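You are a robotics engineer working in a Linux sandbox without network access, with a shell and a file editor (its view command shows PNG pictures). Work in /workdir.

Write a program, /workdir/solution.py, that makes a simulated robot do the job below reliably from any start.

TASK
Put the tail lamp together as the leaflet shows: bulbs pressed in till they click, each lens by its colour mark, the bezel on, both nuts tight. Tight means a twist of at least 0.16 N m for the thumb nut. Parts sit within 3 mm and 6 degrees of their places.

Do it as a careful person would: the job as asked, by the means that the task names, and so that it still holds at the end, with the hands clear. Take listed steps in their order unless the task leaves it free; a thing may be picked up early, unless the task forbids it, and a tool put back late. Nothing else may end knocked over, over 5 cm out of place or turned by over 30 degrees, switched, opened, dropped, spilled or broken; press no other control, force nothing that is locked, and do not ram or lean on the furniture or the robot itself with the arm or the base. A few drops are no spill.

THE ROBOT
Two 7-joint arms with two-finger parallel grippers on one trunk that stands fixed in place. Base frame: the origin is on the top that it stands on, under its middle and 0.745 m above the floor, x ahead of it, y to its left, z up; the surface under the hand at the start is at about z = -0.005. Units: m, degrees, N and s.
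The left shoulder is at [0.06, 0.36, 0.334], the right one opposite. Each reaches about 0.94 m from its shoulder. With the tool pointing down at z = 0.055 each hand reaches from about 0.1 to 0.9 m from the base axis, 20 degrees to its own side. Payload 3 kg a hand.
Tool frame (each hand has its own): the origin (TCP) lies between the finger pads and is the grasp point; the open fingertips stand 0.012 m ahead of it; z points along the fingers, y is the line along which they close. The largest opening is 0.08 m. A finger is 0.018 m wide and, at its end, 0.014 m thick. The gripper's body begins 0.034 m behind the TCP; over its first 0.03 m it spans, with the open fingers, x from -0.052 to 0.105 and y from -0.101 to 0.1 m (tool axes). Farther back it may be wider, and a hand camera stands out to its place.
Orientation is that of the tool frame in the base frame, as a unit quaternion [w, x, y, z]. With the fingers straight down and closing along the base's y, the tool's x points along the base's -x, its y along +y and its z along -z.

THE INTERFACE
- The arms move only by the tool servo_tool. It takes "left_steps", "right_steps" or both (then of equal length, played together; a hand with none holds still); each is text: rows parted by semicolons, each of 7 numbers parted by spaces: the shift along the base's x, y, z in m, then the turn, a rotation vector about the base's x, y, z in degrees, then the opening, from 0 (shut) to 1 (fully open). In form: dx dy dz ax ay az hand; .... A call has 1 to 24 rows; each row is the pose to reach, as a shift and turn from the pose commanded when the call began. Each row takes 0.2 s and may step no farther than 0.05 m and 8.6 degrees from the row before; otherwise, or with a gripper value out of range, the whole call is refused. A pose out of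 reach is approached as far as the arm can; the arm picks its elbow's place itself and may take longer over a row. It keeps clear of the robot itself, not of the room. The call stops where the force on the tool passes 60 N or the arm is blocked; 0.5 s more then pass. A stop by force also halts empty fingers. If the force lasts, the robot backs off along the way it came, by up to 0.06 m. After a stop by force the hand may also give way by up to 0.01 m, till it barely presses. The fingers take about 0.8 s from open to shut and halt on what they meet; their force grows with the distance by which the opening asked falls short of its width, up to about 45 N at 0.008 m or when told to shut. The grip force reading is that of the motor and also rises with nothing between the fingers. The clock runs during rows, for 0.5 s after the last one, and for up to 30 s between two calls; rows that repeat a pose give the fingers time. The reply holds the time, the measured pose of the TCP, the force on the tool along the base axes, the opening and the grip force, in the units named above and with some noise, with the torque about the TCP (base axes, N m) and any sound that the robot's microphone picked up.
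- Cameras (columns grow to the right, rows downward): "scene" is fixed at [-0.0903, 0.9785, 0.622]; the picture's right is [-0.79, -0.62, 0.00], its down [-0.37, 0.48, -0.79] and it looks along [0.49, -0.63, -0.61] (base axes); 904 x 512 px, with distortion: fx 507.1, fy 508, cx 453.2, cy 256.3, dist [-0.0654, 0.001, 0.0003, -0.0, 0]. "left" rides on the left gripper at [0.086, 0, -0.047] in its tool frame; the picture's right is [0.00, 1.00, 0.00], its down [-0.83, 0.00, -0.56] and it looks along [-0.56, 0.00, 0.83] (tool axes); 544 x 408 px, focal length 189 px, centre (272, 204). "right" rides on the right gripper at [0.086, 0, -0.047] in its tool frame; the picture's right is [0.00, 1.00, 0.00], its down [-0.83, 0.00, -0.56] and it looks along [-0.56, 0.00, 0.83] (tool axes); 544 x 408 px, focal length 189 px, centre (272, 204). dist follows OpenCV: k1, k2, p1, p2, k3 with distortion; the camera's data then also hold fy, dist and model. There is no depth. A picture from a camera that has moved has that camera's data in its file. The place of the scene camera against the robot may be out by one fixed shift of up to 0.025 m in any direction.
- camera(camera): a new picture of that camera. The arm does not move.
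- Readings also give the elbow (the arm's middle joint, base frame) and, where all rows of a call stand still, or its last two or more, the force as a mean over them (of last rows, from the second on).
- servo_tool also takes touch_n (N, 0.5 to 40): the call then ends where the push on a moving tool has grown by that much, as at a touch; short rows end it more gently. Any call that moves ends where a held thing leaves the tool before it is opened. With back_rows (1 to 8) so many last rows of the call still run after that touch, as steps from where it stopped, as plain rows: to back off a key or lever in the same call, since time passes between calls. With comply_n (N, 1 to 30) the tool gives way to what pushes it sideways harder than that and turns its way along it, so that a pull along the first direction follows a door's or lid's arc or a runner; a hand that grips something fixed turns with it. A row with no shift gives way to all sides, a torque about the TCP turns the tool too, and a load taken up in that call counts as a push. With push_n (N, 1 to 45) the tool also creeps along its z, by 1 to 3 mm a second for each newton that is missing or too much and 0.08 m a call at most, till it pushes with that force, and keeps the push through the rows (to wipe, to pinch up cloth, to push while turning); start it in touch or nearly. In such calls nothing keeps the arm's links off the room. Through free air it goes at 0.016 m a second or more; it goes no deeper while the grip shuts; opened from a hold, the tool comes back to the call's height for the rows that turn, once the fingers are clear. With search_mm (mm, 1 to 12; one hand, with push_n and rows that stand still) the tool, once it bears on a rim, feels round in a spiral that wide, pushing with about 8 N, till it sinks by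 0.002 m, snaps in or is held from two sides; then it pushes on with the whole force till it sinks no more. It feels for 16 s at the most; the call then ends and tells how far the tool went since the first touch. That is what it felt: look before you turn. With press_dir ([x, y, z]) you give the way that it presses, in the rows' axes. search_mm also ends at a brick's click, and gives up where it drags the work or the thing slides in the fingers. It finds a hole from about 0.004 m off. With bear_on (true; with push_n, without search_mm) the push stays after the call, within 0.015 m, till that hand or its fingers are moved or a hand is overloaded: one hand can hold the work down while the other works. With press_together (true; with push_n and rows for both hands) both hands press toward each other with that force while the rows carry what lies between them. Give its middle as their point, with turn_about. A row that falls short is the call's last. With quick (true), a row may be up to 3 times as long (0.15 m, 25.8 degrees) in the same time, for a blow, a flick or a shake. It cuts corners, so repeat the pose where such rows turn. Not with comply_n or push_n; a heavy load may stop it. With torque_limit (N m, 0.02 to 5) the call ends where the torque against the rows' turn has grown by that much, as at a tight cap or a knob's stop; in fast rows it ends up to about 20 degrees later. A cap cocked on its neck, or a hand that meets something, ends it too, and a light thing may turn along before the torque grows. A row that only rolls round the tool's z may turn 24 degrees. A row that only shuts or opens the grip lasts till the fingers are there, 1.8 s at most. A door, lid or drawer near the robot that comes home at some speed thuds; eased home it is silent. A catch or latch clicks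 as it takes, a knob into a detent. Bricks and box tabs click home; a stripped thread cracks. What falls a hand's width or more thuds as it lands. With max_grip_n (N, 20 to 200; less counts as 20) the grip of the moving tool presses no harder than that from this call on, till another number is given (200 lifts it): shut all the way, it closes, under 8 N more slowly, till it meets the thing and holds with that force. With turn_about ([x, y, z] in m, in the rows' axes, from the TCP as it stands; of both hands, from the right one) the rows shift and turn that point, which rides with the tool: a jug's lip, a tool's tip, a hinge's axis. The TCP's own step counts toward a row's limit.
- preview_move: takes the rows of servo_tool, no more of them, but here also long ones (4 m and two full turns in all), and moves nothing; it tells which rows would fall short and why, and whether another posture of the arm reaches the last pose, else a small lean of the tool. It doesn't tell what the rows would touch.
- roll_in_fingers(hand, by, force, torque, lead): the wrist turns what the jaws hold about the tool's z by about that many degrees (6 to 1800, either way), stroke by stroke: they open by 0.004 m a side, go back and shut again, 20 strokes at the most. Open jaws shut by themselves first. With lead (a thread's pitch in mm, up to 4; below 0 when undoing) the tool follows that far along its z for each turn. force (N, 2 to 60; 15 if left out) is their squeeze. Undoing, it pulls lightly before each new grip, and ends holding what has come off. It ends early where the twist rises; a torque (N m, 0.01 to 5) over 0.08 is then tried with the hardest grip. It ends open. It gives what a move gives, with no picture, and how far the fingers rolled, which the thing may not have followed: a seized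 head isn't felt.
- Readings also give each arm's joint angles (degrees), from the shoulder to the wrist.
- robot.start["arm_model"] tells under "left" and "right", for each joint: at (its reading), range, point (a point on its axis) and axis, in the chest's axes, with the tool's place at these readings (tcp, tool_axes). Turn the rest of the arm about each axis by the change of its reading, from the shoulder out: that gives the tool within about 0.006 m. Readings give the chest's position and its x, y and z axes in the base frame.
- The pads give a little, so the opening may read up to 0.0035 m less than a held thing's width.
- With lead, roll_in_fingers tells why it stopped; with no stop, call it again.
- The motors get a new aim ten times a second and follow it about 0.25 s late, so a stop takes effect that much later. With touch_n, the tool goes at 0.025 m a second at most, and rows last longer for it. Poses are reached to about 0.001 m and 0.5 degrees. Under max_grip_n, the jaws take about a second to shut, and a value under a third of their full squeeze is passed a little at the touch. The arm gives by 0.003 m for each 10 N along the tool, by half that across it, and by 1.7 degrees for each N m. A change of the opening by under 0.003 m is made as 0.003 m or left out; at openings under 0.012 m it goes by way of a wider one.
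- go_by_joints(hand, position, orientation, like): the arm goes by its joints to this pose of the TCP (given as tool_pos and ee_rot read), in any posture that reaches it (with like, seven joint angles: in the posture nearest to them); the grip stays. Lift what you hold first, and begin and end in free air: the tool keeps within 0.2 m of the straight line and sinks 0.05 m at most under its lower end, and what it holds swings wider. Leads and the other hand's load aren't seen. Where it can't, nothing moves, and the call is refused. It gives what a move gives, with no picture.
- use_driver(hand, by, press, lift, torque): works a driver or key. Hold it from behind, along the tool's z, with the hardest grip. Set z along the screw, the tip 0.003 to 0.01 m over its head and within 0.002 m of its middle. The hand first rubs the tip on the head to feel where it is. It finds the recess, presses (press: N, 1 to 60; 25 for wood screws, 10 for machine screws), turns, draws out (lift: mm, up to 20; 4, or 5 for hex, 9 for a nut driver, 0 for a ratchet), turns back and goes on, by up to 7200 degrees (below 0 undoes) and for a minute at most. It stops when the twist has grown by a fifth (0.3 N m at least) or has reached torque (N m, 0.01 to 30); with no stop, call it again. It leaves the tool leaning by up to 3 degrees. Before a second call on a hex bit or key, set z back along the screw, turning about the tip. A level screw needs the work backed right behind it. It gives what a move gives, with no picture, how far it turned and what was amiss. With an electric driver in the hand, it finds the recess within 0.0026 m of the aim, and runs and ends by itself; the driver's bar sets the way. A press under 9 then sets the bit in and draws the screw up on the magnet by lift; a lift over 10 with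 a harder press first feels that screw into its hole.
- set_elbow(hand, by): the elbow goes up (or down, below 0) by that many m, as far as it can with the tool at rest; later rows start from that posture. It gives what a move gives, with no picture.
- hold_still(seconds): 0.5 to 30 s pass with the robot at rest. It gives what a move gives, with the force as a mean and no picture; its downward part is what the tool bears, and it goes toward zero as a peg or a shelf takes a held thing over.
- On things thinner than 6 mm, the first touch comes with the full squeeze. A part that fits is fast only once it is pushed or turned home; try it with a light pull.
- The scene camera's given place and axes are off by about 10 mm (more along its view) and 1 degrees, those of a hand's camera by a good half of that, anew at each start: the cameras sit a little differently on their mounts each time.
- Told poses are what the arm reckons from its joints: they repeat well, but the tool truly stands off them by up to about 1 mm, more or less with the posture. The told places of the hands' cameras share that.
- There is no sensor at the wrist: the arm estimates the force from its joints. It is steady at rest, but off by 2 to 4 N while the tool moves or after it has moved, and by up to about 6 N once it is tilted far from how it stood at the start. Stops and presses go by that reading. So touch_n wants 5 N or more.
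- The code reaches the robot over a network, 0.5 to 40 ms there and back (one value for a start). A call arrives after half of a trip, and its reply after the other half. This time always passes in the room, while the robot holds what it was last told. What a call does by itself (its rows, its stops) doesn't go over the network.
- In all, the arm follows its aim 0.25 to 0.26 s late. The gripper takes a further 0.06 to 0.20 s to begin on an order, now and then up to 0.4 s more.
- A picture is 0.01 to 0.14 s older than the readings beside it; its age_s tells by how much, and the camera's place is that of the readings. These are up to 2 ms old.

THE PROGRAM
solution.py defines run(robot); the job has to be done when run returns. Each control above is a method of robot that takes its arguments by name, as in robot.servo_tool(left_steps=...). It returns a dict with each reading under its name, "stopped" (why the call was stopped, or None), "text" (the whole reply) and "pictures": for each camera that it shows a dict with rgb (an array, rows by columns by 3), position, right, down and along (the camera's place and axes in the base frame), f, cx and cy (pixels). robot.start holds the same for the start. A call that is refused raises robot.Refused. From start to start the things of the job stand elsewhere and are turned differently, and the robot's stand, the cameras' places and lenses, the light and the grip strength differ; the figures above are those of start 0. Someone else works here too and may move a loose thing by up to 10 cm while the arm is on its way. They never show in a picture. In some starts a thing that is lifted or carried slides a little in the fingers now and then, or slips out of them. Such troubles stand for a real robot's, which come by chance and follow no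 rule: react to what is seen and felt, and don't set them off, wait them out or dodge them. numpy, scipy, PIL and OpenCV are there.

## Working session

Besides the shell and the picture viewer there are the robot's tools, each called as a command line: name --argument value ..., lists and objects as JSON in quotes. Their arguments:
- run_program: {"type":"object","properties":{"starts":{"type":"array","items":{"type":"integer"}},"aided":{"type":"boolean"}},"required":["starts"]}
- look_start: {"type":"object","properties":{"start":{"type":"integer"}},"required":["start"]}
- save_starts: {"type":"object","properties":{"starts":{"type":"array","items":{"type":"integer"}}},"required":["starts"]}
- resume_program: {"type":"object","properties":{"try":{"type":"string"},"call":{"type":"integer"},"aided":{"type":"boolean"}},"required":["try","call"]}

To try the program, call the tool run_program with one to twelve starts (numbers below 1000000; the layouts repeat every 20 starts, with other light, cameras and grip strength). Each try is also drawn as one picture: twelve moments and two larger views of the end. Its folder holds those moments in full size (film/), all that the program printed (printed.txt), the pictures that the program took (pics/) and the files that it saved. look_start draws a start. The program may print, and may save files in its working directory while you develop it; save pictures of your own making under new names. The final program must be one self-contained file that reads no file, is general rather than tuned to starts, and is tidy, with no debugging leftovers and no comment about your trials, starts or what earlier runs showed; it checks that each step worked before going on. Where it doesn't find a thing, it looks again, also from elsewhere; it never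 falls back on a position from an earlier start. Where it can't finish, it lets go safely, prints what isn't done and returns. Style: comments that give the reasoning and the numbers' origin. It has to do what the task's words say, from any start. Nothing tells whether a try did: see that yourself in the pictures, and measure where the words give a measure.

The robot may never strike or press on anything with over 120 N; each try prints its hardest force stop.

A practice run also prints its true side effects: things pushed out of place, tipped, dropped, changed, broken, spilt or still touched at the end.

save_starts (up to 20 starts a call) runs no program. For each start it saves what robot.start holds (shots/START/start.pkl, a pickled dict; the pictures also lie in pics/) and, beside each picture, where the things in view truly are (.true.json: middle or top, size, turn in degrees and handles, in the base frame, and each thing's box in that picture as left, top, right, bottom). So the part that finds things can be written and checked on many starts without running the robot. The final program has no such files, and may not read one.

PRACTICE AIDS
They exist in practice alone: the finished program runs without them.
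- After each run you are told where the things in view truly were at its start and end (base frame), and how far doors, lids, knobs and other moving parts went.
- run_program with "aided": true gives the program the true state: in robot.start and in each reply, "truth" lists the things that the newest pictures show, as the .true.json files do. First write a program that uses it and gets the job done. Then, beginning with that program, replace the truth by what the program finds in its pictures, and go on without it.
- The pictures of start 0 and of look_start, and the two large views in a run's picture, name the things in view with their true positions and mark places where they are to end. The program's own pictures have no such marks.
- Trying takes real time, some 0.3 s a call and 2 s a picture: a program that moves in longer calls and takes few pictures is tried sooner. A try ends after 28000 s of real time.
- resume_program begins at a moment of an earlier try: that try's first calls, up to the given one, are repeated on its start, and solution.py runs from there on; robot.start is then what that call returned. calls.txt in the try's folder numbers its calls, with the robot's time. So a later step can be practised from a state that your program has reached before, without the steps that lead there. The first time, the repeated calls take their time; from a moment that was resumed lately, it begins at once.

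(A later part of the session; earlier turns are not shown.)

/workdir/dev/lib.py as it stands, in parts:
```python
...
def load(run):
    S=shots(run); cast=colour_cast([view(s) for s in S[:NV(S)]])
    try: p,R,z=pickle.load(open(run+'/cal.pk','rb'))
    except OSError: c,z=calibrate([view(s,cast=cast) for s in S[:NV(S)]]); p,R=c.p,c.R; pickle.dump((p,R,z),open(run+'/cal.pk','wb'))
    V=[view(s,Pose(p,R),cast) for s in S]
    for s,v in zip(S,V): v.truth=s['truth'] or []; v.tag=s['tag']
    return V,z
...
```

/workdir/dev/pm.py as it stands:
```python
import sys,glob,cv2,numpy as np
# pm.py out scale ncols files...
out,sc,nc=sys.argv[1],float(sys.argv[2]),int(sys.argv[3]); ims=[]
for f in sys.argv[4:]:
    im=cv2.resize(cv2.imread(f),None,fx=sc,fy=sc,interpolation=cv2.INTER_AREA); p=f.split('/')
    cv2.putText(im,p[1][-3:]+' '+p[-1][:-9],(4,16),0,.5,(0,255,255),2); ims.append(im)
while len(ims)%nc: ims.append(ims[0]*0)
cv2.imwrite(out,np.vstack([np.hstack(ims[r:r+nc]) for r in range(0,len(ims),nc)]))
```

run_program --starts '[335,336,337,338,339,340,341,349,351,352,348,354]'

```text
start 335: the program ran to its end; ended at 1902 s after 1206 calls; force stops 0; side effects: none; picture: runs/080_start335/film.png
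truly, at the start (base frame, m): lamp body middle [0.308, 0.305, 0.012], turned 118.0 degrees; orange lens middle [0.304, 0.556, 0.021], turned -81.0 degrees; red lens middle [0.277, 0.724, 0.021], turned -81.0 degrees; white lens middle [0.3, 0.641, 0.021], turned -81.0 degrees; chrome bezel middle [0.35, 0.014, 0.008], turned 17.0 degrees; pearl bulb middle [0.13, 0.688, 0.008], turned -136.0 degrees; pearl bulb middle [0.224, 0.666, 0.008], turned -150.0 degrees; pearl bulb middle [0.172, 0.631, 0.008], turned -152.0 degrees; thumb nut middle [0.17, 0.503, 0.006], turned 59.0 degrees; thumb nut middle [0.353, -0.064, 0.006], turned -73.0 degrees; black parts tray middle [0.359, -0.015, 0.0], turned -73.0 degrees; black parts tray middle [0.251, 0.634, 0.0], turned -81.0 degrees; tail lamp leaflet middle [0.574, 0.344, 0.126], turned -81.0 degrees; red t-shirt middle [0.394, -0.266, 0.022], its own corners (two of the hem, then the upper outer ends) [[0.418, -0.272, -0.001], [0.387, -0.264, 0.05], [0.295, -0.282, -0.002], [0.488, -0.245, -0.002]], the middle of its top edge [0.289, -0.197, 0.001], 23% lying open; shallow basket middle [0.393, -0.252, 0.018], turned 10.0 degrees
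truly, at the end (base frame, m): lamp body middle [0.32, 0.316, 0.012], turned 106.0 degrees; orange lens middle [0.336, 0.263, 0.033], turned 144.0 degrees; red lens middle [0.32, 0.316, 0.033], turned -36.0 degrees; white lens middle [0.304, 0.37, 0.033], turned 23.0 degrees; chrome bezel middle [0.32, 0.317, 0.016], turned -74.0 degrees; thumb nut middle [0.29, 0.42, 0.029], turned -59.0 degrees; thumb nut middle [0.35, 0.213, 0.029], turned -60.0 degrees; black parts tray middle [0.251, 0.634, 0.0], turned -81.0 degrees; tail lamp leaflet middle [0.574, 0.344, 0.126], turned -81.0 degrees
Setback: the right hand was held up on its way.
Setback: the bulb had to be moved into the open.
Setback: the left arm was stopped on its way.
Setback: the orange lens had toppled.
Setback: the orange lens had toppled.
Setback: the orange lens has slipped out of the fingers.
Setback: the orange lens had toppled.
Setback: the orange lens had toppled.
The tail lamp is assembled.

start 336: the program ran to its end; ended at 1170 s after 748 calls; force stops 0; side effects: none; picture: runs/080_start336/film.png
truly, at the start (base frame, m): lamp body middle [0.405, 0.245, 0.014], turned 109.0 degrees; orange lens middle [0.436, 0.466, 0.023], turned -93.0 degrees; red lens middle [0.445, 0.636, 0.023], turned -93.0 degrees; white lens middle [0.451, 0.551, 0.023], turned -93.0 degrees; chrome bezel middle [0.35, -0.097, 0.01], turned -3.0 degrees; pearl bulb middle [0.286, 0.61, 0.01], turned 123.0 degrees; pearl bulb middle [0.304, 0.545, 0.01], turned -30.0 degrees; pearl bulb middle [0.281, 0.498, 0.01], turned 132.0 degrees; thumb nut middle [0.34, 0.458, 0.008], turned -93.0 degrees; thumb nut middle [0.326, -0.171, 0.008], turned -93.0 degrees; black parts tray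 middle [0.401, 0.553, 0.002], turned -93.0 degrees; tail lamp leaflet middle [0.632, 0.177, 0.128], turned -94.0 degrees; black parts tray middle [0.348, -0.127, 0.002], turned -93.0 degrees
truly, at the end (base frame, m): lamp body middle [0.404, 0.245, 0.014], turned 109.0 degrees; orange lens middle [0.423, 0.192, 0.035], turned -125.0 degrees; red lens middle [0.404, 0.245, 0.035], turned -115.0 degrees; white lens middle [0.386, 0.298, 0.035], turned -146.0 degrees; chrome bezel middle [0.405, 0.245, 0.018], turned 109.0 degrees; thumb nut middle [0.368, 0.347, 0.031], turned -119.0 degrees; thumb nut middle [0.44, 0.143, 0.031], turned -71.0 degrees; black parts tray middle [0.401, 0.553, 0.002], turned -93.0 degrees; red t-shirt middle [0.32, -0.357, 0.024], its own corners (two of the hem, then the upper outer ends) [[0.341, -0.369, 0.001], [0.313, -0.353, 0.052], [0.22, -0.35, 0.0], [0.416, -0.359, 0.0]], the middle of its top edge [0.233, -0.266, 0.003], 23% lying open; shallow basket middle [0.322, -0.344, 0.02], turned -3.0 degrees
Setback: the bulb had to be moved into the open.
The tail lamp is assembled.

start 337: the program ran to its end; ended at 1369 s after 909 calls; force stops 0; side effects: none; picture: runs/080_start337/film.png
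truly, at the start (base frame, m): lamp body middle [0.295, 0.29, 0.014], turned 155.0 degrees; orange lens middle [0.323, 0.559, 0.023], turned -80.0 degrees; red lens middle [0.292, 0.726, 0.023], turned -80.0 degrees; white lens middle [0.317, 0.644, 0.023], turned -80.0 degrees; chrome bezel middle [0.408, -0.004, 0.01], turned 5.0 degrees; pearl bulb middle [0.158, 0.729, 0.01], turned -18.0 degrees; pearl bulb middle [0.238, 0.64, 0.01], turned -143.0 degrees; pearl bulb middle [0.187, 0.558, 0.01], turned -127.0 degrees; thumb nut middle [0.195, 0.505, 0.008], turned 55.0 degrees; thumb nut middle [0.395, -0.081, 0.008], turned -85.0 degrees; tail lamp leaflet middle [0.577, 0.306, 0.128], turned -83.0 degrees; black parts tray middle [0.411, -0.034, 0.002], turned -85.0 degrees; black parts tray middle [0.268, 0.635, 0.002], turned -80.0 degrees
truly, at the end (base frame, m): lamp body middle [0.345, 0.29, 0.014], turned 122.0 degrees; orange lens middle [0.374, 0.242, 0.035], turned -107.0 degrees; red lens middle [0.345, 0.29, 0.035], turned -17.0 degrees; white lens middle [0.315, 0.337, 0.035], turned 43.0 degrees; chrome bezel middle [0.345, 0.289, 0.018], turned 122.0 degrees; thumb nut middle [0.288, 0.381, 0.031], turned 23.0 degrees; thumb nut middle [0.402, 0.198, 0.031], turned -65.0 degrees; black parts tray middle [0.268, 0.635, 0.002], turned -80.0 degrees; red t-shirt middle [0.367, -0.287, 0.024], its own corners (two of the hem, then the upper outer ends) [[0.39, -0.295, 0.0], [0.36, -0.285, 0.052], [0.268, -0.299, 0.0], [0.462, -0.272, 0.0]], the middle of its top edge [0.266, -0.213, 0.002], 23% lying open; tail lamp leaflet middle [0.577, 0.306, 0.128], turned -83.0 degrees
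Setback: the bulb had to be moved into the open.
Setback: the thumb nut is not where it was.
The tail lamp is assembled.

start 338: the program ran to its end; ended at 1366 s after 884 calls; force stops 0; side effects: none; picture: runs/080_start338/film.png
truly, at the start (base frame, m): lamp body middle [0.312, 0.223, 0.011], turned 112.0 degrees; orange lens middle [0.405, 0.474, 0.019], turned -92.0 degrees; red lens middle [0.411, 0.644, 0.019], turned -92.0 degrees; white lens middle [0.418, 0.559, 0.019], turned -92.0 degrees; chrome bezel middle [0.38, -0.081, 0.007], turned -3.0 degrees; pearl bulb middle [0.283, 0.646, 0.007], turned -119.0 degrees; pearl bulb middle [0.363, 0.55, 0.007], turned -97.0 degrees; pearl bulb middle [0.339, 0.5, 0.007], turned -24.0 degrees; thumb nut middle [0.31, 0.464, 0.005], turned -92.0 degrees; thumb nut middle [0.356, -0.154, 0.005], turned -93.0 degrees; black parts tray middle [0.368, 0.561, -0.001], turned -92.0 degrees; tail lamp leaflet middle [0.606, 0.203, 0.124], turned -92.0 degrees
truly, at the end (base frame, m): lamp body middle [0.321, 0.223, 0.011], turned 109.0 degrees; orange lens middle [0.339, 0.17, 0.031], turned -124.0 degrees; red lens middle [0.321, 0.223, 0.031], turned 66.0 degrees; white lens middle [0.303, 0.276, 0.031], turned 35.0 degrees; chrome bezel middle [0.321, 0.223, 0.015], turned -71.0 degrees; thumb nut middle [0.286, 0.325, 0.028], turned -118.0 degrees; black parts tray middle [0.368, 0.561, -0.001], turned -92.0 degrees; red t-shirt middle [0.307, -0.351, 0.021], its own corners (two of the hem, then the upper outer ends) [[0.329, -0.363, -0.003], [0.3, -0.347, 0.048], [0.207, -0.347, -0.003], [0.403, -0.351, -0.003]], the middle of its top edge [0.219, -0.262, -0.001],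 23% lying open; shallow basket middle [0.309, -0.338, 0.017], turned -2.0 degrees
Setback: the bulb had to be moved into the open.
The tail lamp is assembled.

start 339: the program ran to its end; ended at 1101 s after 728 calls; force stops 0; side effects: none; picture: runs/080_start339/film.png
truly, at the start (base frame, m): lamp body middle [0.324, 0.169, 0.011], turned -129.0 degrees; orange lens middle [0.449, 0.381, 0.02], turned -94.0 degrees; red lens middle [0.461, 0.551, 0.02], turned -94.0 degrees; white lens middle [0.465, 0.466, 0.02], turned -94.0 degrees; chrome bezel middle [0.362, -0.181, 0.007], turned -10.0 degrees; pearl bulb middle [0.314, 0.581, 0.007], turned -74.0 degrees; pearl bulb middle [0.3, 0.467, 0.007], turned 161.0 degrees; pearl bulb middle [0.358, 0.438, 0.017], turned -94.0 degrees; thumb nut middle [0.353, 0.375, 0.005], turned -94.0 degrees; thumb nut middle [0.329, -0.251, 0.005], turned -100.0 degrees; black parts tray middle [0.415, 0.469, -0.001], turned -94.0 degrees
truly, at the end (base frame, m): lamp body middle [0.324, 0.169, 0.011], turned -129.0 degrees; orange lens middle [0.359, 0.212, 0.032], turned 175.0 degrees; red lens middle [0.324, 0.169, 0.032], turned -174.0 degrees; white lens middle [0.289, 0.125, 0.032], turned 166.0 degrees; chrome bezel middle [0.324, 0.168, 0.015], turned 51.0 degrees; thumb nut middle [0.257, 0.085, 0.028], turned -177.0 degrees; thumb nut middle [0.392, 0.253, 0.028], turned -129.0 degrees; red t-shirt middle [0.297, -0.44, 0.021], its own corners (two of the hem, then the upper outer ends) [[0.317, -0.453, -0.002], [0.29, -0.435, 0.049], [0.197, -0.427, -0.003], [0.393, -0.447, -0.003]], the middle of its top edge [0.215, -0.344, 0.0], 23% lying open; black parts tray middle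 [0.415, 0.469, -0.001], turned -94.0 degrees; shallow basket middle [0.3, -0.427, 0.017], turned -6.0 degrees
Setback: the bulb had to be moved into the open.
The tail lamp is assembled.

start 340: the program ran to its end; ended at 1399 s after 929 calls; force stops 0; side effects: none; picture: runs/080_start340/film.png
truly, at the start (base frame, m): lamp body middle [0.313, 0.262, 0.014], turned -58.0 degrees; orange lens middle [0.332, 0.55, 0.023], turned -86.0 degrees; red lens middle [0.32, 0.72, 0.023], turned -86.0 degrees; white lens middle [0.336, 0.635, 0.023], turned -86.0 degrees; chrome bezel middle [0.392, -0.019, 0.01], turned 3.0 degrees; pearl bulb middle [0.2, 0.724, 0.01], turned -59.0 degrees; pearl bulb middle [0.281, 0.657, 0.01], turned -15.0 degrees; pearl bulb middle [0.173, 0.62, 0.01], turned 32.0 degrees; thumb nut middle [0.238, 0.53, 0.008], turned -86.0 degrees; thumb nut middle [0.377, -0.095, 0.008], turned -87.0 degrees; tail lamp leaflet middle [0.557, 0.289, 0.128], turned -89.0 degrees; black parts tray middle [0.394, -0.049, 0.002], turned -87.0 degrees; black parts tray middle [0.286, 0.632, 0.002], turned -86.0 degrees
truly, at the end (base frame, m): lamp body middle [0.332, 0.261, 0.014], turned -66.0 degrees; orange lens middle [0.31, 0.312, 0.035], turned 76.0 degrees; red lens middle [0.332, 0.261, 0.035], turned -12.0 degrees; white lens middle [0.355, 0.21, 0.035], turned -153.0 degrees; chrome bezel middle [0.332, 0.262, 0.018], turned 114.0 degrees; thumb nut middle [0.376, 0.163, 0.031], turned 69.0 degrees; thumb nut middle [0.289, 0.36, 0.031], turned 110.0 degrees; black parts tray middle [0.286, 0.633, 0.002], turned -86.0 degrees; tail lamp leaflet middle [0.557, 0.289, 0.128], turned -89.0 degrees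; red t-shirt middle [0.32, -0.281, 0.024], its own corners (two of the hem, then the upper outer ends) [[0.343, -0.29, 0.001], [0.313, -0.278, 0.052], [0.22, -0.287, 0.0], [0.416, -0.271, 0.0]], the middle of its top edge [0.223, -0.202, 0.003], 23% lying open
Setback: the fingers met something beside the bulb.
Setback: the bulb had to be moved into the open.
The tail lamp is assembled.

start 341: the program ran to its end; ended at 1339 s after 872 calls; force stops 0; side effects: none; picture: runs/080_start341/film.png
truly, at the start (base frame, m): lamp body middle [0.275, 0.348, 0.01], turned 146.0 degrees; orange lens middle [0.341, 0.556, 0.019], turned -83.0 degrees; red lens middle [0.322, 0.725, 0.019], turned -83.0 degrees; white lens middle [0.341, 0.642, 0.019], turned -83.0 degrees; chrome bezel middle [0.375, -0.016, 0.006], turned 8.0 degrees; pearl bulb middle [0.251, 0.719, 0.007], turned -129.0 degrees; pearl bulb middle [0.198, 0.668, 0.007], turned 43.0 degrees; pearl bulb middle [0.18, 0.606, 0.007], turned 54.0 degrees; thumb nut middle [0.248, 0.532, 0.004], turned -83.0 degrees; thumb nut middle [0.365, -0.093, 0.004], turned -82.0 degrees; tail lamp leaflet middle [0.575, 0.305, 0.124], turned -81.0 degrees; black parts tray middle [0.379, -0.046, -0.002], turned -82.0 degrees; black parts tray middle [0.291, 0.636, -0.002], turned -83.0 degrees
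truly, at the end (base frame, m): lamp body middle [0.315, 0.348, 0.01], turned 113.0 degrees; orange lens middle [0.337, 0.296, 0.031], turned 69.0 degrees; red lens middle [0.314, 0.348, 0.031], turned 69.0 degrees; white lens middle [0.292, 0.399, 0.031], turned 30.0 degrees; chrome bezel middle [0.315, 0.348, 0.014], turned -67.0 degrees; thumb nut middle [0.272, 0.447, 0.027], turned -121.0 degrees; thumb nut middle [0.357, 0.249, 0.027], turned -65.0 degrees; black parts tray middle [0.291, 0.636, -0.002], turned -83.0 degrees; tail lamp leaflet middle [0.575, 0.305, 0.124], turned -81.0 degrees
Setback: the bulb had to be moved into the open.
The tail lamp is assembled.

start 349: the program ran to its end; ended at 1443 s after 968 calls; force stops 0; side effects: none; picture: runs/080_start349/film.png
truly, at the start (base frame, m): lamp body middle [0.312, 0.223, 0.015], turned 44.0 degrees; orange lens middle [0.314, 0.548, 0.024], turned -82.0 degrees; red lens middle [0.291, 0.716, 0.024], turned -82.0 degrees; white lens middle [0.312, 0.633, 0.024], turned -82.0 degrees; chrome bezel middle [0.323, -0.033, 0.011], turned 11.0 degrees; pearl bulb middle [0.207, 0.688, 0.012], turned 7.0 degrees; pearl bulb middle [0.204, 0.649, 0.021], turned -82.0 degrees; pearl bulb middle [0.245, 0.599, 0.012], turned 115.0 degrees; thumb nut middle [0.243, 0.457, 0.005], turned -6.0 degrees; thumb nut middle [0.318, -0.11, 0.009], turned -79.0 degrees; tail lamp leaflet middle [0.577, 0.242, 0.129], turned -80.0 degrees; black parts tray middle [0.263, 0.626, 0.003], turned -82.0 degrees; black parts tray middle [0.329, -0.062, 0.003], turned -79.0 degrees
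truly, at the end (base frame, m): lamp body middle [0.302, 0.222, 0.015], turned 49.0 degrees; orange lens middle [0.265, 0.18, 0.036], turned -174.0 degrees; red lens middle [0.302, 0.222, 0.036], turned -85.0 degrees; white lens middle [0.339, 0.264, 0.036], turned -34.0 degrees; chrome bezel middle [0.302, 0.222, 0.019], turned -131.0 degrees; thumb nut middle [0.373, 0.304, 0.032], turned -42.0 degrees; thumb nut middle [0.231, 0.141, 0.032], turned 63.0 degrees; black parts tray middle [0.263, 0.626, 0.003], turned -82.0 degrees; red t-shirt middle [0.366, -0.297, 0.025], its own corners (two of the hem, then the upper outer ends) [[0.388, -0.305, 0.002], [0.358, -0.295, 0.053], [0.266, -0.309, 0.001], [0.46, -0.282, 0.001]], the middle of its top edge [0.263, -0.224, 0.004], 23% lying open
Setback: the bulb had to be moved into the open.
Setback: the bulb had to be moved into the open.
Setback: something is in the way to the white lens.
Setback: the thumb nut is out of reach.
The tail lamp is assembled.

start 351: the program ran to its end; ended at 1405 s after 950 calls; force stops 0; side effects: none; picture: runs/080_start351/film.png
truly, at the start (base frame, m): lamp body middle [0.283, 0.148, 0.018], turned 22.0 degrees; orange lens middle [0.357, 0.359, 0.027], turned -85.0 degrees; red lens middle [0.343, 0.528, 0.027], turned -85.0 degrees; white lens middle [0.36, 0.444, 0.027], turned -85.0 degrees; chrome bezel middle [0.329, -0.208, 0.014], turned 2.0 degrees; pearl bulb middle [0.285, 0.555, 0.015], turned 28.0 degrees; pearl bulb middle [0.254, 0.499, 0.015], turned -52.0 degrees; pearl bulb middle [0.297, 0.393, 0.015], turned 85.0 degrees; thumb nut middle [0.236, 0.318, 0.012], turned -57.0 degrees; thumb nut middle [0.312, -0.284,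 0.012], turned -88.0 degrees; tail lamp leaflet middle [0.586, 0.053, 0.132], turned -85.0 degrees; black parts tray middle [0.31, 0.44, 0.006], turned -85.0 degrees
truly, at the end (base frame, m): lamp body middle [0.283, 0.149, 0.018], turned 21.0 degrees; orange lens middle [0.231, 0.129, 0.039], turned 146.0 degrees; red lens middle [0.283, 0.15, 0.039], turned -115.0 degrees; white lens middle [0.335, 0.17, 0.039], turned -55.0 degrees; chrome bezel middle [0.284, 0.15, 0.022], turned -159.0 degrees; thumb nut middle [0.384, 0.189, 0.035], turned -16.0 degrees; thumb nut middle [0.183, 0.11, 0.035], turned 22.0 degrees; red t-shirt middle [0.354, -0.472, 0.028], its own corners (two of the hem, then the upper outer ends) [[0.376, -0.482, 0.005], [0.346, -0.47, 0.056], [0.253, -0.48, 0.004], [0.449, -0.462, 0.004]], the middle of its top edge [0.255, -0.394, 0.007], 23% lying open; shallow basket middle [0.354, -0.459, 0.024], turned 5.0 degrees; black parts tray middle [0.31, 0.44, 0.006], turned -85.0 degrees
Setback: the bulb had to be moved into the open.
Setback: the bulb had to be moved into the open.
The tail lamp is assembled.

start 352: the program ran to its end; ended at 1338 s after 878 calls; force stops 0; side effects: none; picture: runs/080_start352/film.png
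truly, at the start (base frame, m): lamp body middle [0.29, 0.156, 0.018], turned -138.0 degrees; orange lens middle [0.31, 0.464, 0.026], turned -88.0 degrees; red lens middle [0.304, 0.634, 0.026], turned -88.0 degrees; white lens middle [0.317, 0.549, 0.026], turned -88.0 degrees; chrome bezel middle [0.337, -0.109, 0.014], turned 1.0 degrees; pearl bulb middle [0.142, 0.602, 0.014], turned -132.0 degrees; pearl bulb middle [0.181, 0.559, 0.014], turned 77.0 degrees; pearl bulb middle [0.229, 0.532, 0.014], turned 127.0 degrees; thumb nut middle [0.223, 0.349, 0.008], turned 131.0 degrees; thumb nut middle [0.319, -0.185, 0.012], turned -89.0 degrees; tail lamp leaflet middle [0.568, 0.21, 0.131], turned -84.0 degrees; black parts tray middle [0.267, 0.547, 0.006], turned -88.0 degrees; black parts tray middle [0.338, -0.139, 0.006], turned -89.0 degrees
truly, at the end (base frame, m): lamp body middle [0.29, 0.156, 0.018], turned -138.0 degrees; orange lens middle [0.332, 0.194, 0.038], turned 174.0 degrees; red lens middle [0.29, 0.156, 0.038], turned -96.0 degrees; white lens middle [0.249, 0.118, 0.038], turned 164.0 degrees; chrome bezel middle [0.29, 0.156, 0.022], turned -138.0 degrees; thumb nut middle [0.211, 0.083, 0.035], turned -95.0 degrees; thumb nut middle [0.37, 0.229, 0.035], turned -132.0 degrees; black parts tray middle [0.267, 0.547, 0.006], turned -88.0 degrees; red t-shirt middle [0.344, -0.378, 0.028], its own corners (two of the hem, then the upper outer ends) [[0.367, -0.386, 0.004], [0.336, -0.375, 0.055], [0.244, -0.387, 0.004], [0.439, -0.365, 0.004]], the middle of its top edge [0.244, -0.301, 0.006], 23% lying open; shallow basket middle [0.344, -0.365, 0.024], turned 6.0 degrees
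Setback: the bulb had to be moved into the open.
Setback: the thumb nut had to be moved into the open.
The tail lamp is assembled.

start 348: the program ran to its end; ended at 1337 s after 868 calls; force stops 0; side effects: none; picture: runs/080_start348/film.png
truly, at the start (base frame, m): lamp body middle [0.29, 0.356, 0.01], turned 153.0 degrees; orange lens middle [0.355, 0.546, 0.018], turned -87.0 degrees; red lens middle [0.345, 0.715, 0.018], turned -87.0 degrees; white lens middle [0.36, 0.631, 0.018], turned -87.0 degrees; chrome bezel middle [0.339, -0.023, 0.006], turned 6.0 degrees; pearl bulb middle [0.212, 0.704, 0.006], turned 136.0 degrees; pearl bulb middle [0.294, 0.664, 0.006], turned 115.0 degrees; pearl bulb middle [0.225, 0.598, 0.006], turned 143.0 degrees; thumb nut middle [0.261, 0.527, 0.004], turned -87.0 degrees; thumb nut middle [0.328, -0.1, 0.004], turned -84.0 degrees; tail lamp leaflet middle [0.579, 0.293, 0.123], turned -87.0 degrees; black parts tray middle [0.343, -0.053, -0.002], turned -84.0 degrees; black parts tray middle [0.31, 0.628, -0.002], turned -87.0 degrees
truly, at the end (base frame, m): lamp body middle [0.33, 0.347, 0.01], turned 118.0 degrees; orange lens middle [0.356, 0.298, 0.03], turned 69.0 degrees; red lens middle [0.33, 0.348, 0.03], turned -31.0 degrees; white lens middle [0.303, 0.397, 0.03], turned -140.0 degrees; chrome bezel middle [0.33, 0.347, 0.014], turned -62.0 degrees; thumb nut middle [0.279, 0.443, 0.027], turned -119.0 degrees; thumb nut middle [0.381, 0.252, 0.027], turned -61.0 degrees; black parts tray middle [0.31, 0.628, -0.002], turned -87.0 degrees; red t-shirt middle [0.33, -0.285, 0.019], its own corners (two of the hem, then the upper outer ends) [[0.353, -0.295, -0.004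], [0.323, -0.282, 0.047], [0.23, -0.29, -0.004], [0.426, -0.277, -0.004]], the middle of its top edge [0.234, -0.204, -0.002], 23% lying open
Setback: something is in the way to the bulb.
The tail lamp is assembled.

start 354: the program ran to its end; ended at 1468 s after 957 calls; force stops 0; side effects: none; picture: runs/080_start354/film.png
truly, at the start (base frame, m): lamp body middle [0.362, 0.235, 0.014], turned -78.0 degrees; orange lens middle [0.43, 0.452, 0.023], turned -94.0 degrees; red lens middle [0.441, 0.621, 0.023], turned -94.0 degrees; white lens middle [0.446, 0.536, 0.023], turned -94.0 degrees; chrome bezel middle [0.382, -0.107, 0.01], turned 1.0 degrees; pearl bulb middle [0.312, 0.625, 0.01], turned -135.0 degrees; pearl bulb middle [0.369, 0.557, 0.01], turned -16.0 degrees; pearl bulb middle [0.339, 0.507, 0.02], turned -94.0 degrees; thumb nut middle [0.271, 0.438, 0.008], turned 153.0 degrees; thumb nut middle [0.363, -0.183, 0.008], turned -89.0 degrees; black parts tray middle [0.396, 0.539, 0.002], turned -94.0 degrees
truly, at the end (base frame, m): lamp body middle [0.362, 0.236, 0.014], turned -78.0 degrees; orange lens middle [0.35, 0.291, 0.035], turned 28.0 degrees; red lens middle [0.362, 0.236, 0.035], turned -123.0 degrees; white lens middle [0.373, 0.181, 0.035], turned -152.0 degrees; chrome bezel middle [0.361, 0.236, 0.018], turned 102.0 degrees; thumb nut middle [0.383, 0.13, 0.031], turned 173.0 degrees; thumb nut middle [0.34, 0.342, 0.031], turned 98.0 degrees; black parts tray middle [0.396, 0.539, 0.002], turned -93.0 degrees; red t-shirt middle [0.308, -0.37, 0.024], its own corners (two of the hem, then the upper outer ends) [[0.329, -0.383, 0.001], [0.301, -0.367, 0.052], [0.208, -0.363, 0.0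], [0.404, -0.373, 0.0]], the middle of its top edge [0.222, -0.279, 0.003], 23% lying open; shallow basket middle [0.311, -0.357, 0.02], turned -4.0 degrees
Setback: the bulb had to be moved into the open.
Setback: the bulb had to be moved into the open.
Setback: the orange lens is not where it was.
Setback: the thumb nut has slipped out of the fingers.
Setback: the thumb nut had toppled.
The tail lamp is assembled.
```

```bash
cd /workdir && cp solution.py dev/final_080.py && cp -r src dev/src_080 && cat > dev/pl.py <<'EOF'
import glob,json,re,sys
run='runs/'+sys.argv[1]; lo,hi=int(sys.argv[2]),int(sys.argv[3])
fs=sorted(int(re.findall(r'(\d+)_left',f)[0]) for f in glob.glob(run+'/pics/*_left.json'))[1:]
cs=[int(l.split()[0]) for l in open(run+'/calls.txt') if 'camera' in l]; out=[]
for f,c in zip(fs,cs):
    z=json.load(open(f'{run}/pics/{f:03d}_left.json'))['position'][2]
    if lo<=f<=hi: out.append(f"{f}#{c}"+('^' if z>.22 else ''))
print(' '.join(out))
EOF
python dev/pl.py 080_start335 0 640; python dev/pm.py dev/m.png 0.65 4 $(for d in runs/080_*; do ls $d/pics/*_left.png | sort -V | tail -1; done)
```

```text
8#7^ 12#10^ 15#13^ 19#16^ 22#19^ 26#22^ 30#25^ 46#38 53#43 64#52 81#66 87#71 100#81^ 127#104 130#107 148#123 164#137 170#142 181#152^ 199#168^ 203#171^ 206#174^ 209#177^ 212#180^ 215#183^ 219#186^ 225#191 231#196 242#206^ 267#229 270#232 286#247 292#253 297#258 323#282^ 326#285^ 329#288^ 332#291^ 336#294^ 339#297^ 342#300^ 348#305 354#311 365#321^ 389#344 392#347 405#360 412#366 417#371 437#390^ 440#393^ 443#396^ 446#399^ 449#402^ 452#405^ 455#408^ 461#413 466#418 485#436^ 488#439^ 491#442^ 494#445^ 497#448^ 500#451^ 503#454^ 509#459 514#464 531#480^ 534#483^ 537#486^ 540#489^ 543#492^ 546#495^ 549#498^ 555#503 560#508 569#517^ 572#520^ 575#523^ 578#526^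 581#529^ 584#532^ 588#535^ 593#540 600#547 619#565^ 622#568^ 625#571^ 628#574^ 631#577^ 634#580^ 637#583^
```

View /workdir/dev/m.png

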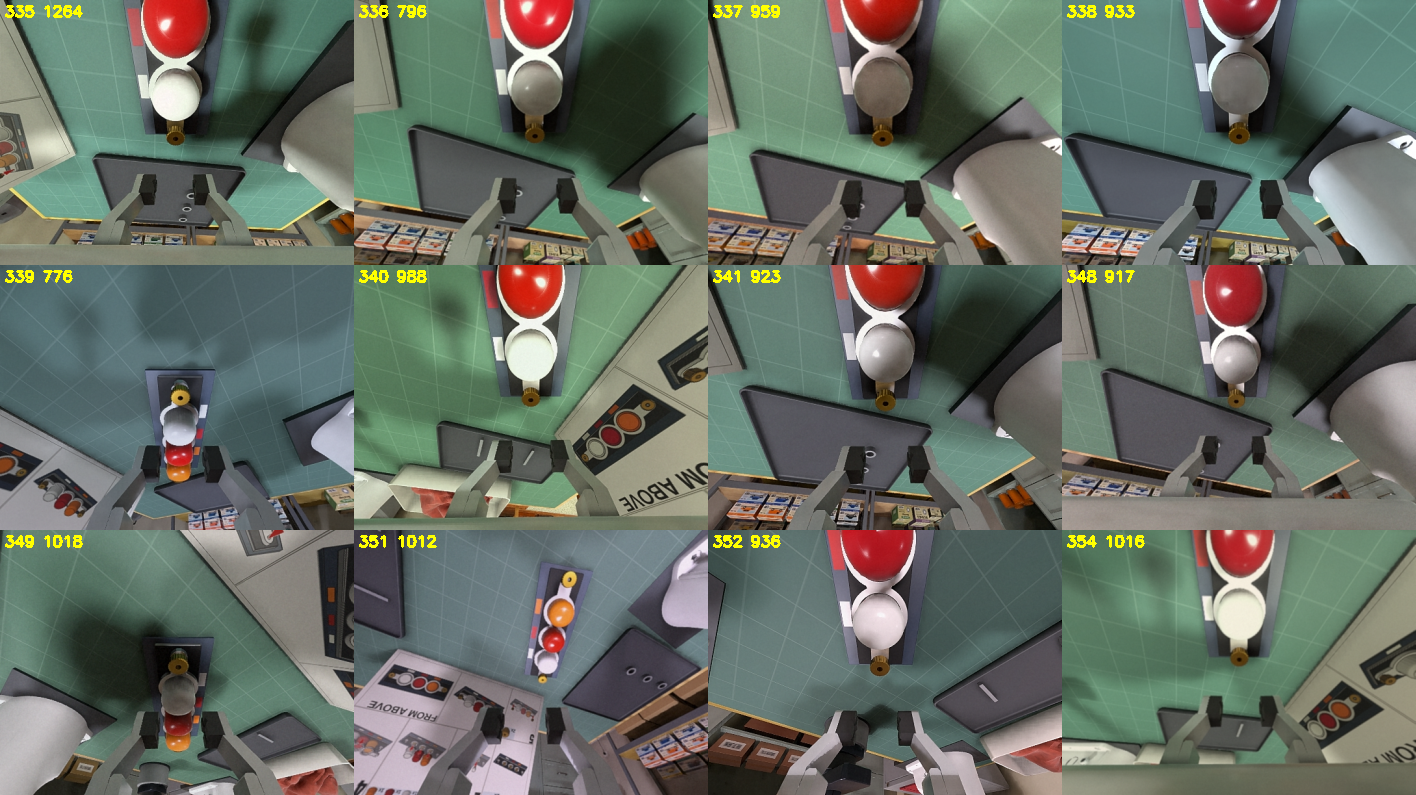

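View /workdir/runs/080_start338/film.png

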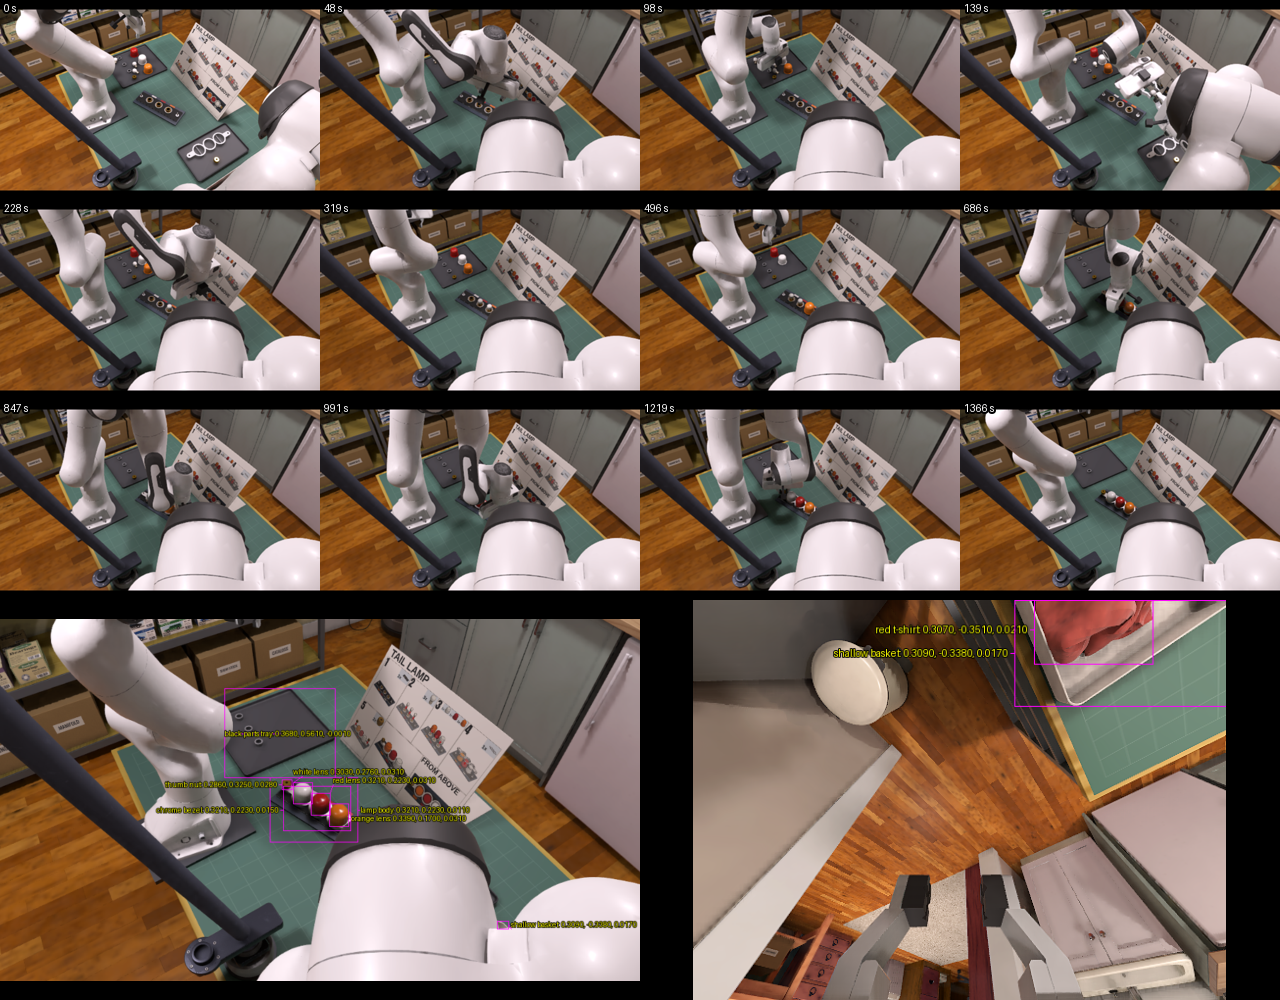

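```bash
cd /workdir && python dev/pl.py 080_start338 690 940; python dev/pl.py 080_start348 0 330; python dev/pl.py 080_start349 380 860; python dev/pm.py dev/m.png 0.65 4 runs/080_start335/pics/{170,181,199,203,412,417,437,440}_left.png $(python - <<'EOF'
import glob,json,re
fs=sorted(glob.glob('/workdir/runs/080_start338/pics/*_left.json'),key=lambda f:int(re.findall(r'(\d+)_left',f)[0]))
fs=[f for f in fs if json.load(open(f))['position'][2]>.13][-5:-1]
print(*[f.replace('/workdir/','').replace('.json','.png') for f in fs])
EOF
); sed -n '152,157p;371,388p' runs/080_start335/calls.txt | tr '\n' ';'
```

```text
704#649 709#654 714#659 719#664 725#670 730#675 744#689 751#695 760#704 763#707 887#827 892#832 897#837 902#842 907#847 913#853 918#858 923#863 928#868 933#873
8#7^ 12#10^ 15#13^ 19#16^ 22#19^ 26#22^ 29#25^ 45#38 52#43 63#52 80#66 91#75^ 94#78^ 98#81^ 101#84^ 105#87^ 108#90^ 112#93^ 127#106 133#111 144#121 160#135 167#141 178#151^ 204#174 207#177 226#195 233#201 238#206 258#224^ 282#247 285#250 304#267 318#281 325#287
386#345 389#348 396#355 411#369 416#374 434#391 437#394 444#401 459#415 468#424^ 471#427^ 474#430^ 477#433^ 481#436^ 484#439^ 487#442^ 492#447 497#452 515#469 518#472 525#479 540#493 546#499 564#516 567#519 574#526 585#536 599#550 605#556 623#573 626#576 743#689 748#694 754#699 759#704 764#709 769#714 774#719 779#724 784#729 796#741^ 799#744^ 802#747^ 805#750^ 809#753^ 812#756^ 815#759^ 819#763^ 822#766^ 825#769^ 828#772^ 831#775^ 834#778^ 837#781^ 851#794 856#799
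152 220.4 s camera;153 221.1 s servo_tool;154 224.4 s servo_tool;155 226.1 s servo_tool;156 227.6 s hold_still;157 228.3 s servo_tool;371 553.5 s camera;372 554.3 s servo_tool;373 557.8 s servo_tool;374 559.1 s servo_tool;375 560.6 s servo_tool;376 561.6 s servo_tool;377 563.2 s go_by_joints;378 564.8 s hold_still;379 565.5 s servo_tool;380 568.0 s go_by_joints;381 569.4 s go_by_joints;382 570.6 s go_by_joints;383 571.9 s go_by_joints;384 573.1 s go_by_joints;385 574.4 s go_by_joints;386 575.6 s go_by_joints;387 576.9 s go_by_joints;388 580.9 s go_by_joints;
```

View /workdir/dev/m.png

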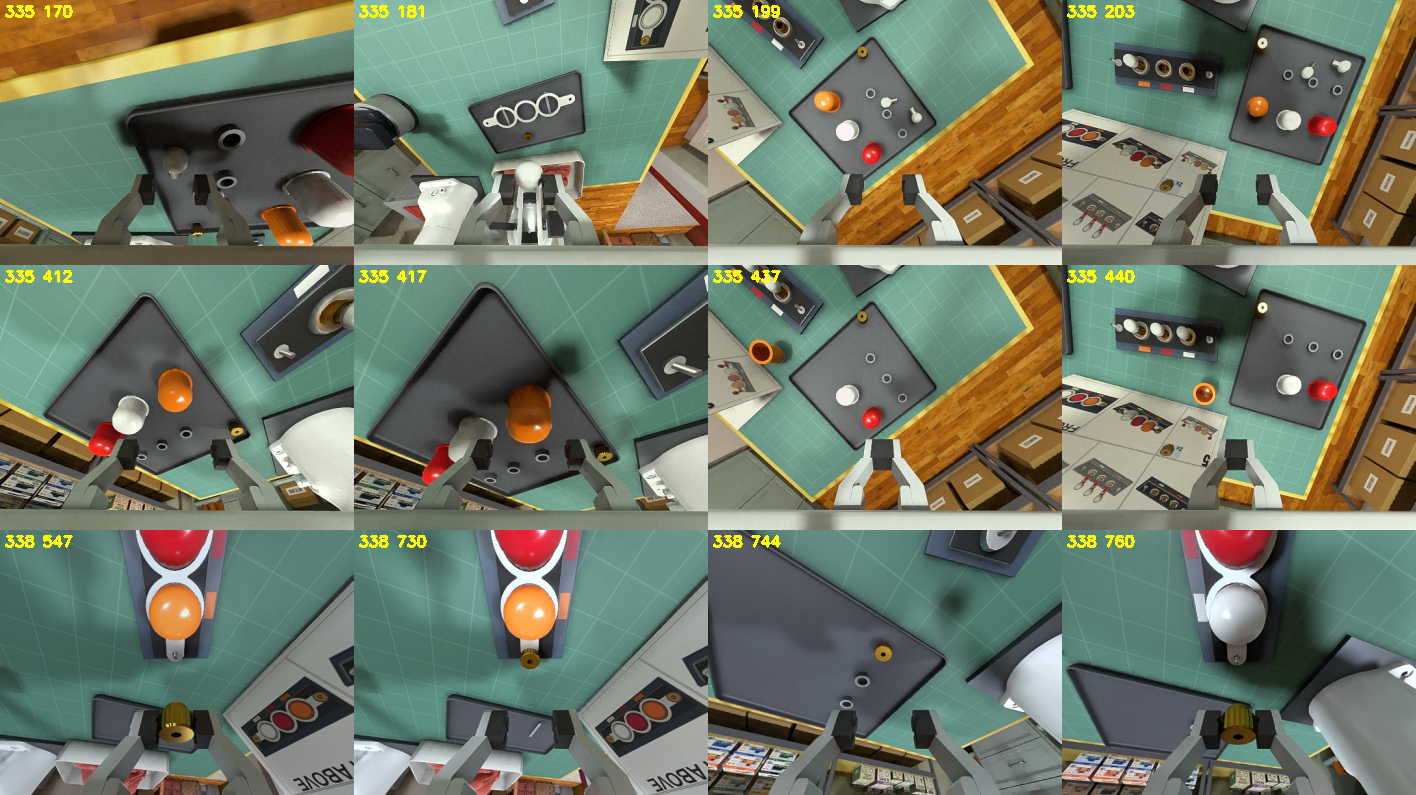

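```bash
cd /workdir; cmp solution.py dev/final_080.py && echo unchanged; python - <<'EOF'
import tokenize,re
for t in tokenize.generate_tokens(open('solution.py').readline):
    if t.type in (tokenize.COMMENT,tokenize.STRING) and re.search(r'\b(starts?|trials?|tries|runs?|earlier|debug|TODO|truth|aided|layouts?)\b',t.string,re.I): print(t.start[0],t.string[:130].split('\n')[0])
EOF
grep -n "^import\|^from\|open(\|pickle\|sleep" solution.py
```

```text
unchanged
425 # A fixed cloud of trial steps, denser toward its first one, which is no step at all.
647 # From the arm model: nearer to its column than this, an arm that points down runs out
1526 """Run the nut down in long strokes with a light grip, then nudge it home; tell whether it is tight.
1534 # the count runs ahead of a nut that slips in the light grip
13:import contextlib
14:import copy
15:import itertools
16:from dataclasses import dataclass, field, replace
18:import cv2
19:import numpy as np
20:from scipy import ndimage
21:from scipy.optimize import least_squares
22:from scipy.spatial import Delaunay, cKDTree
23:from scipy.spatial.transform import Rotation
```

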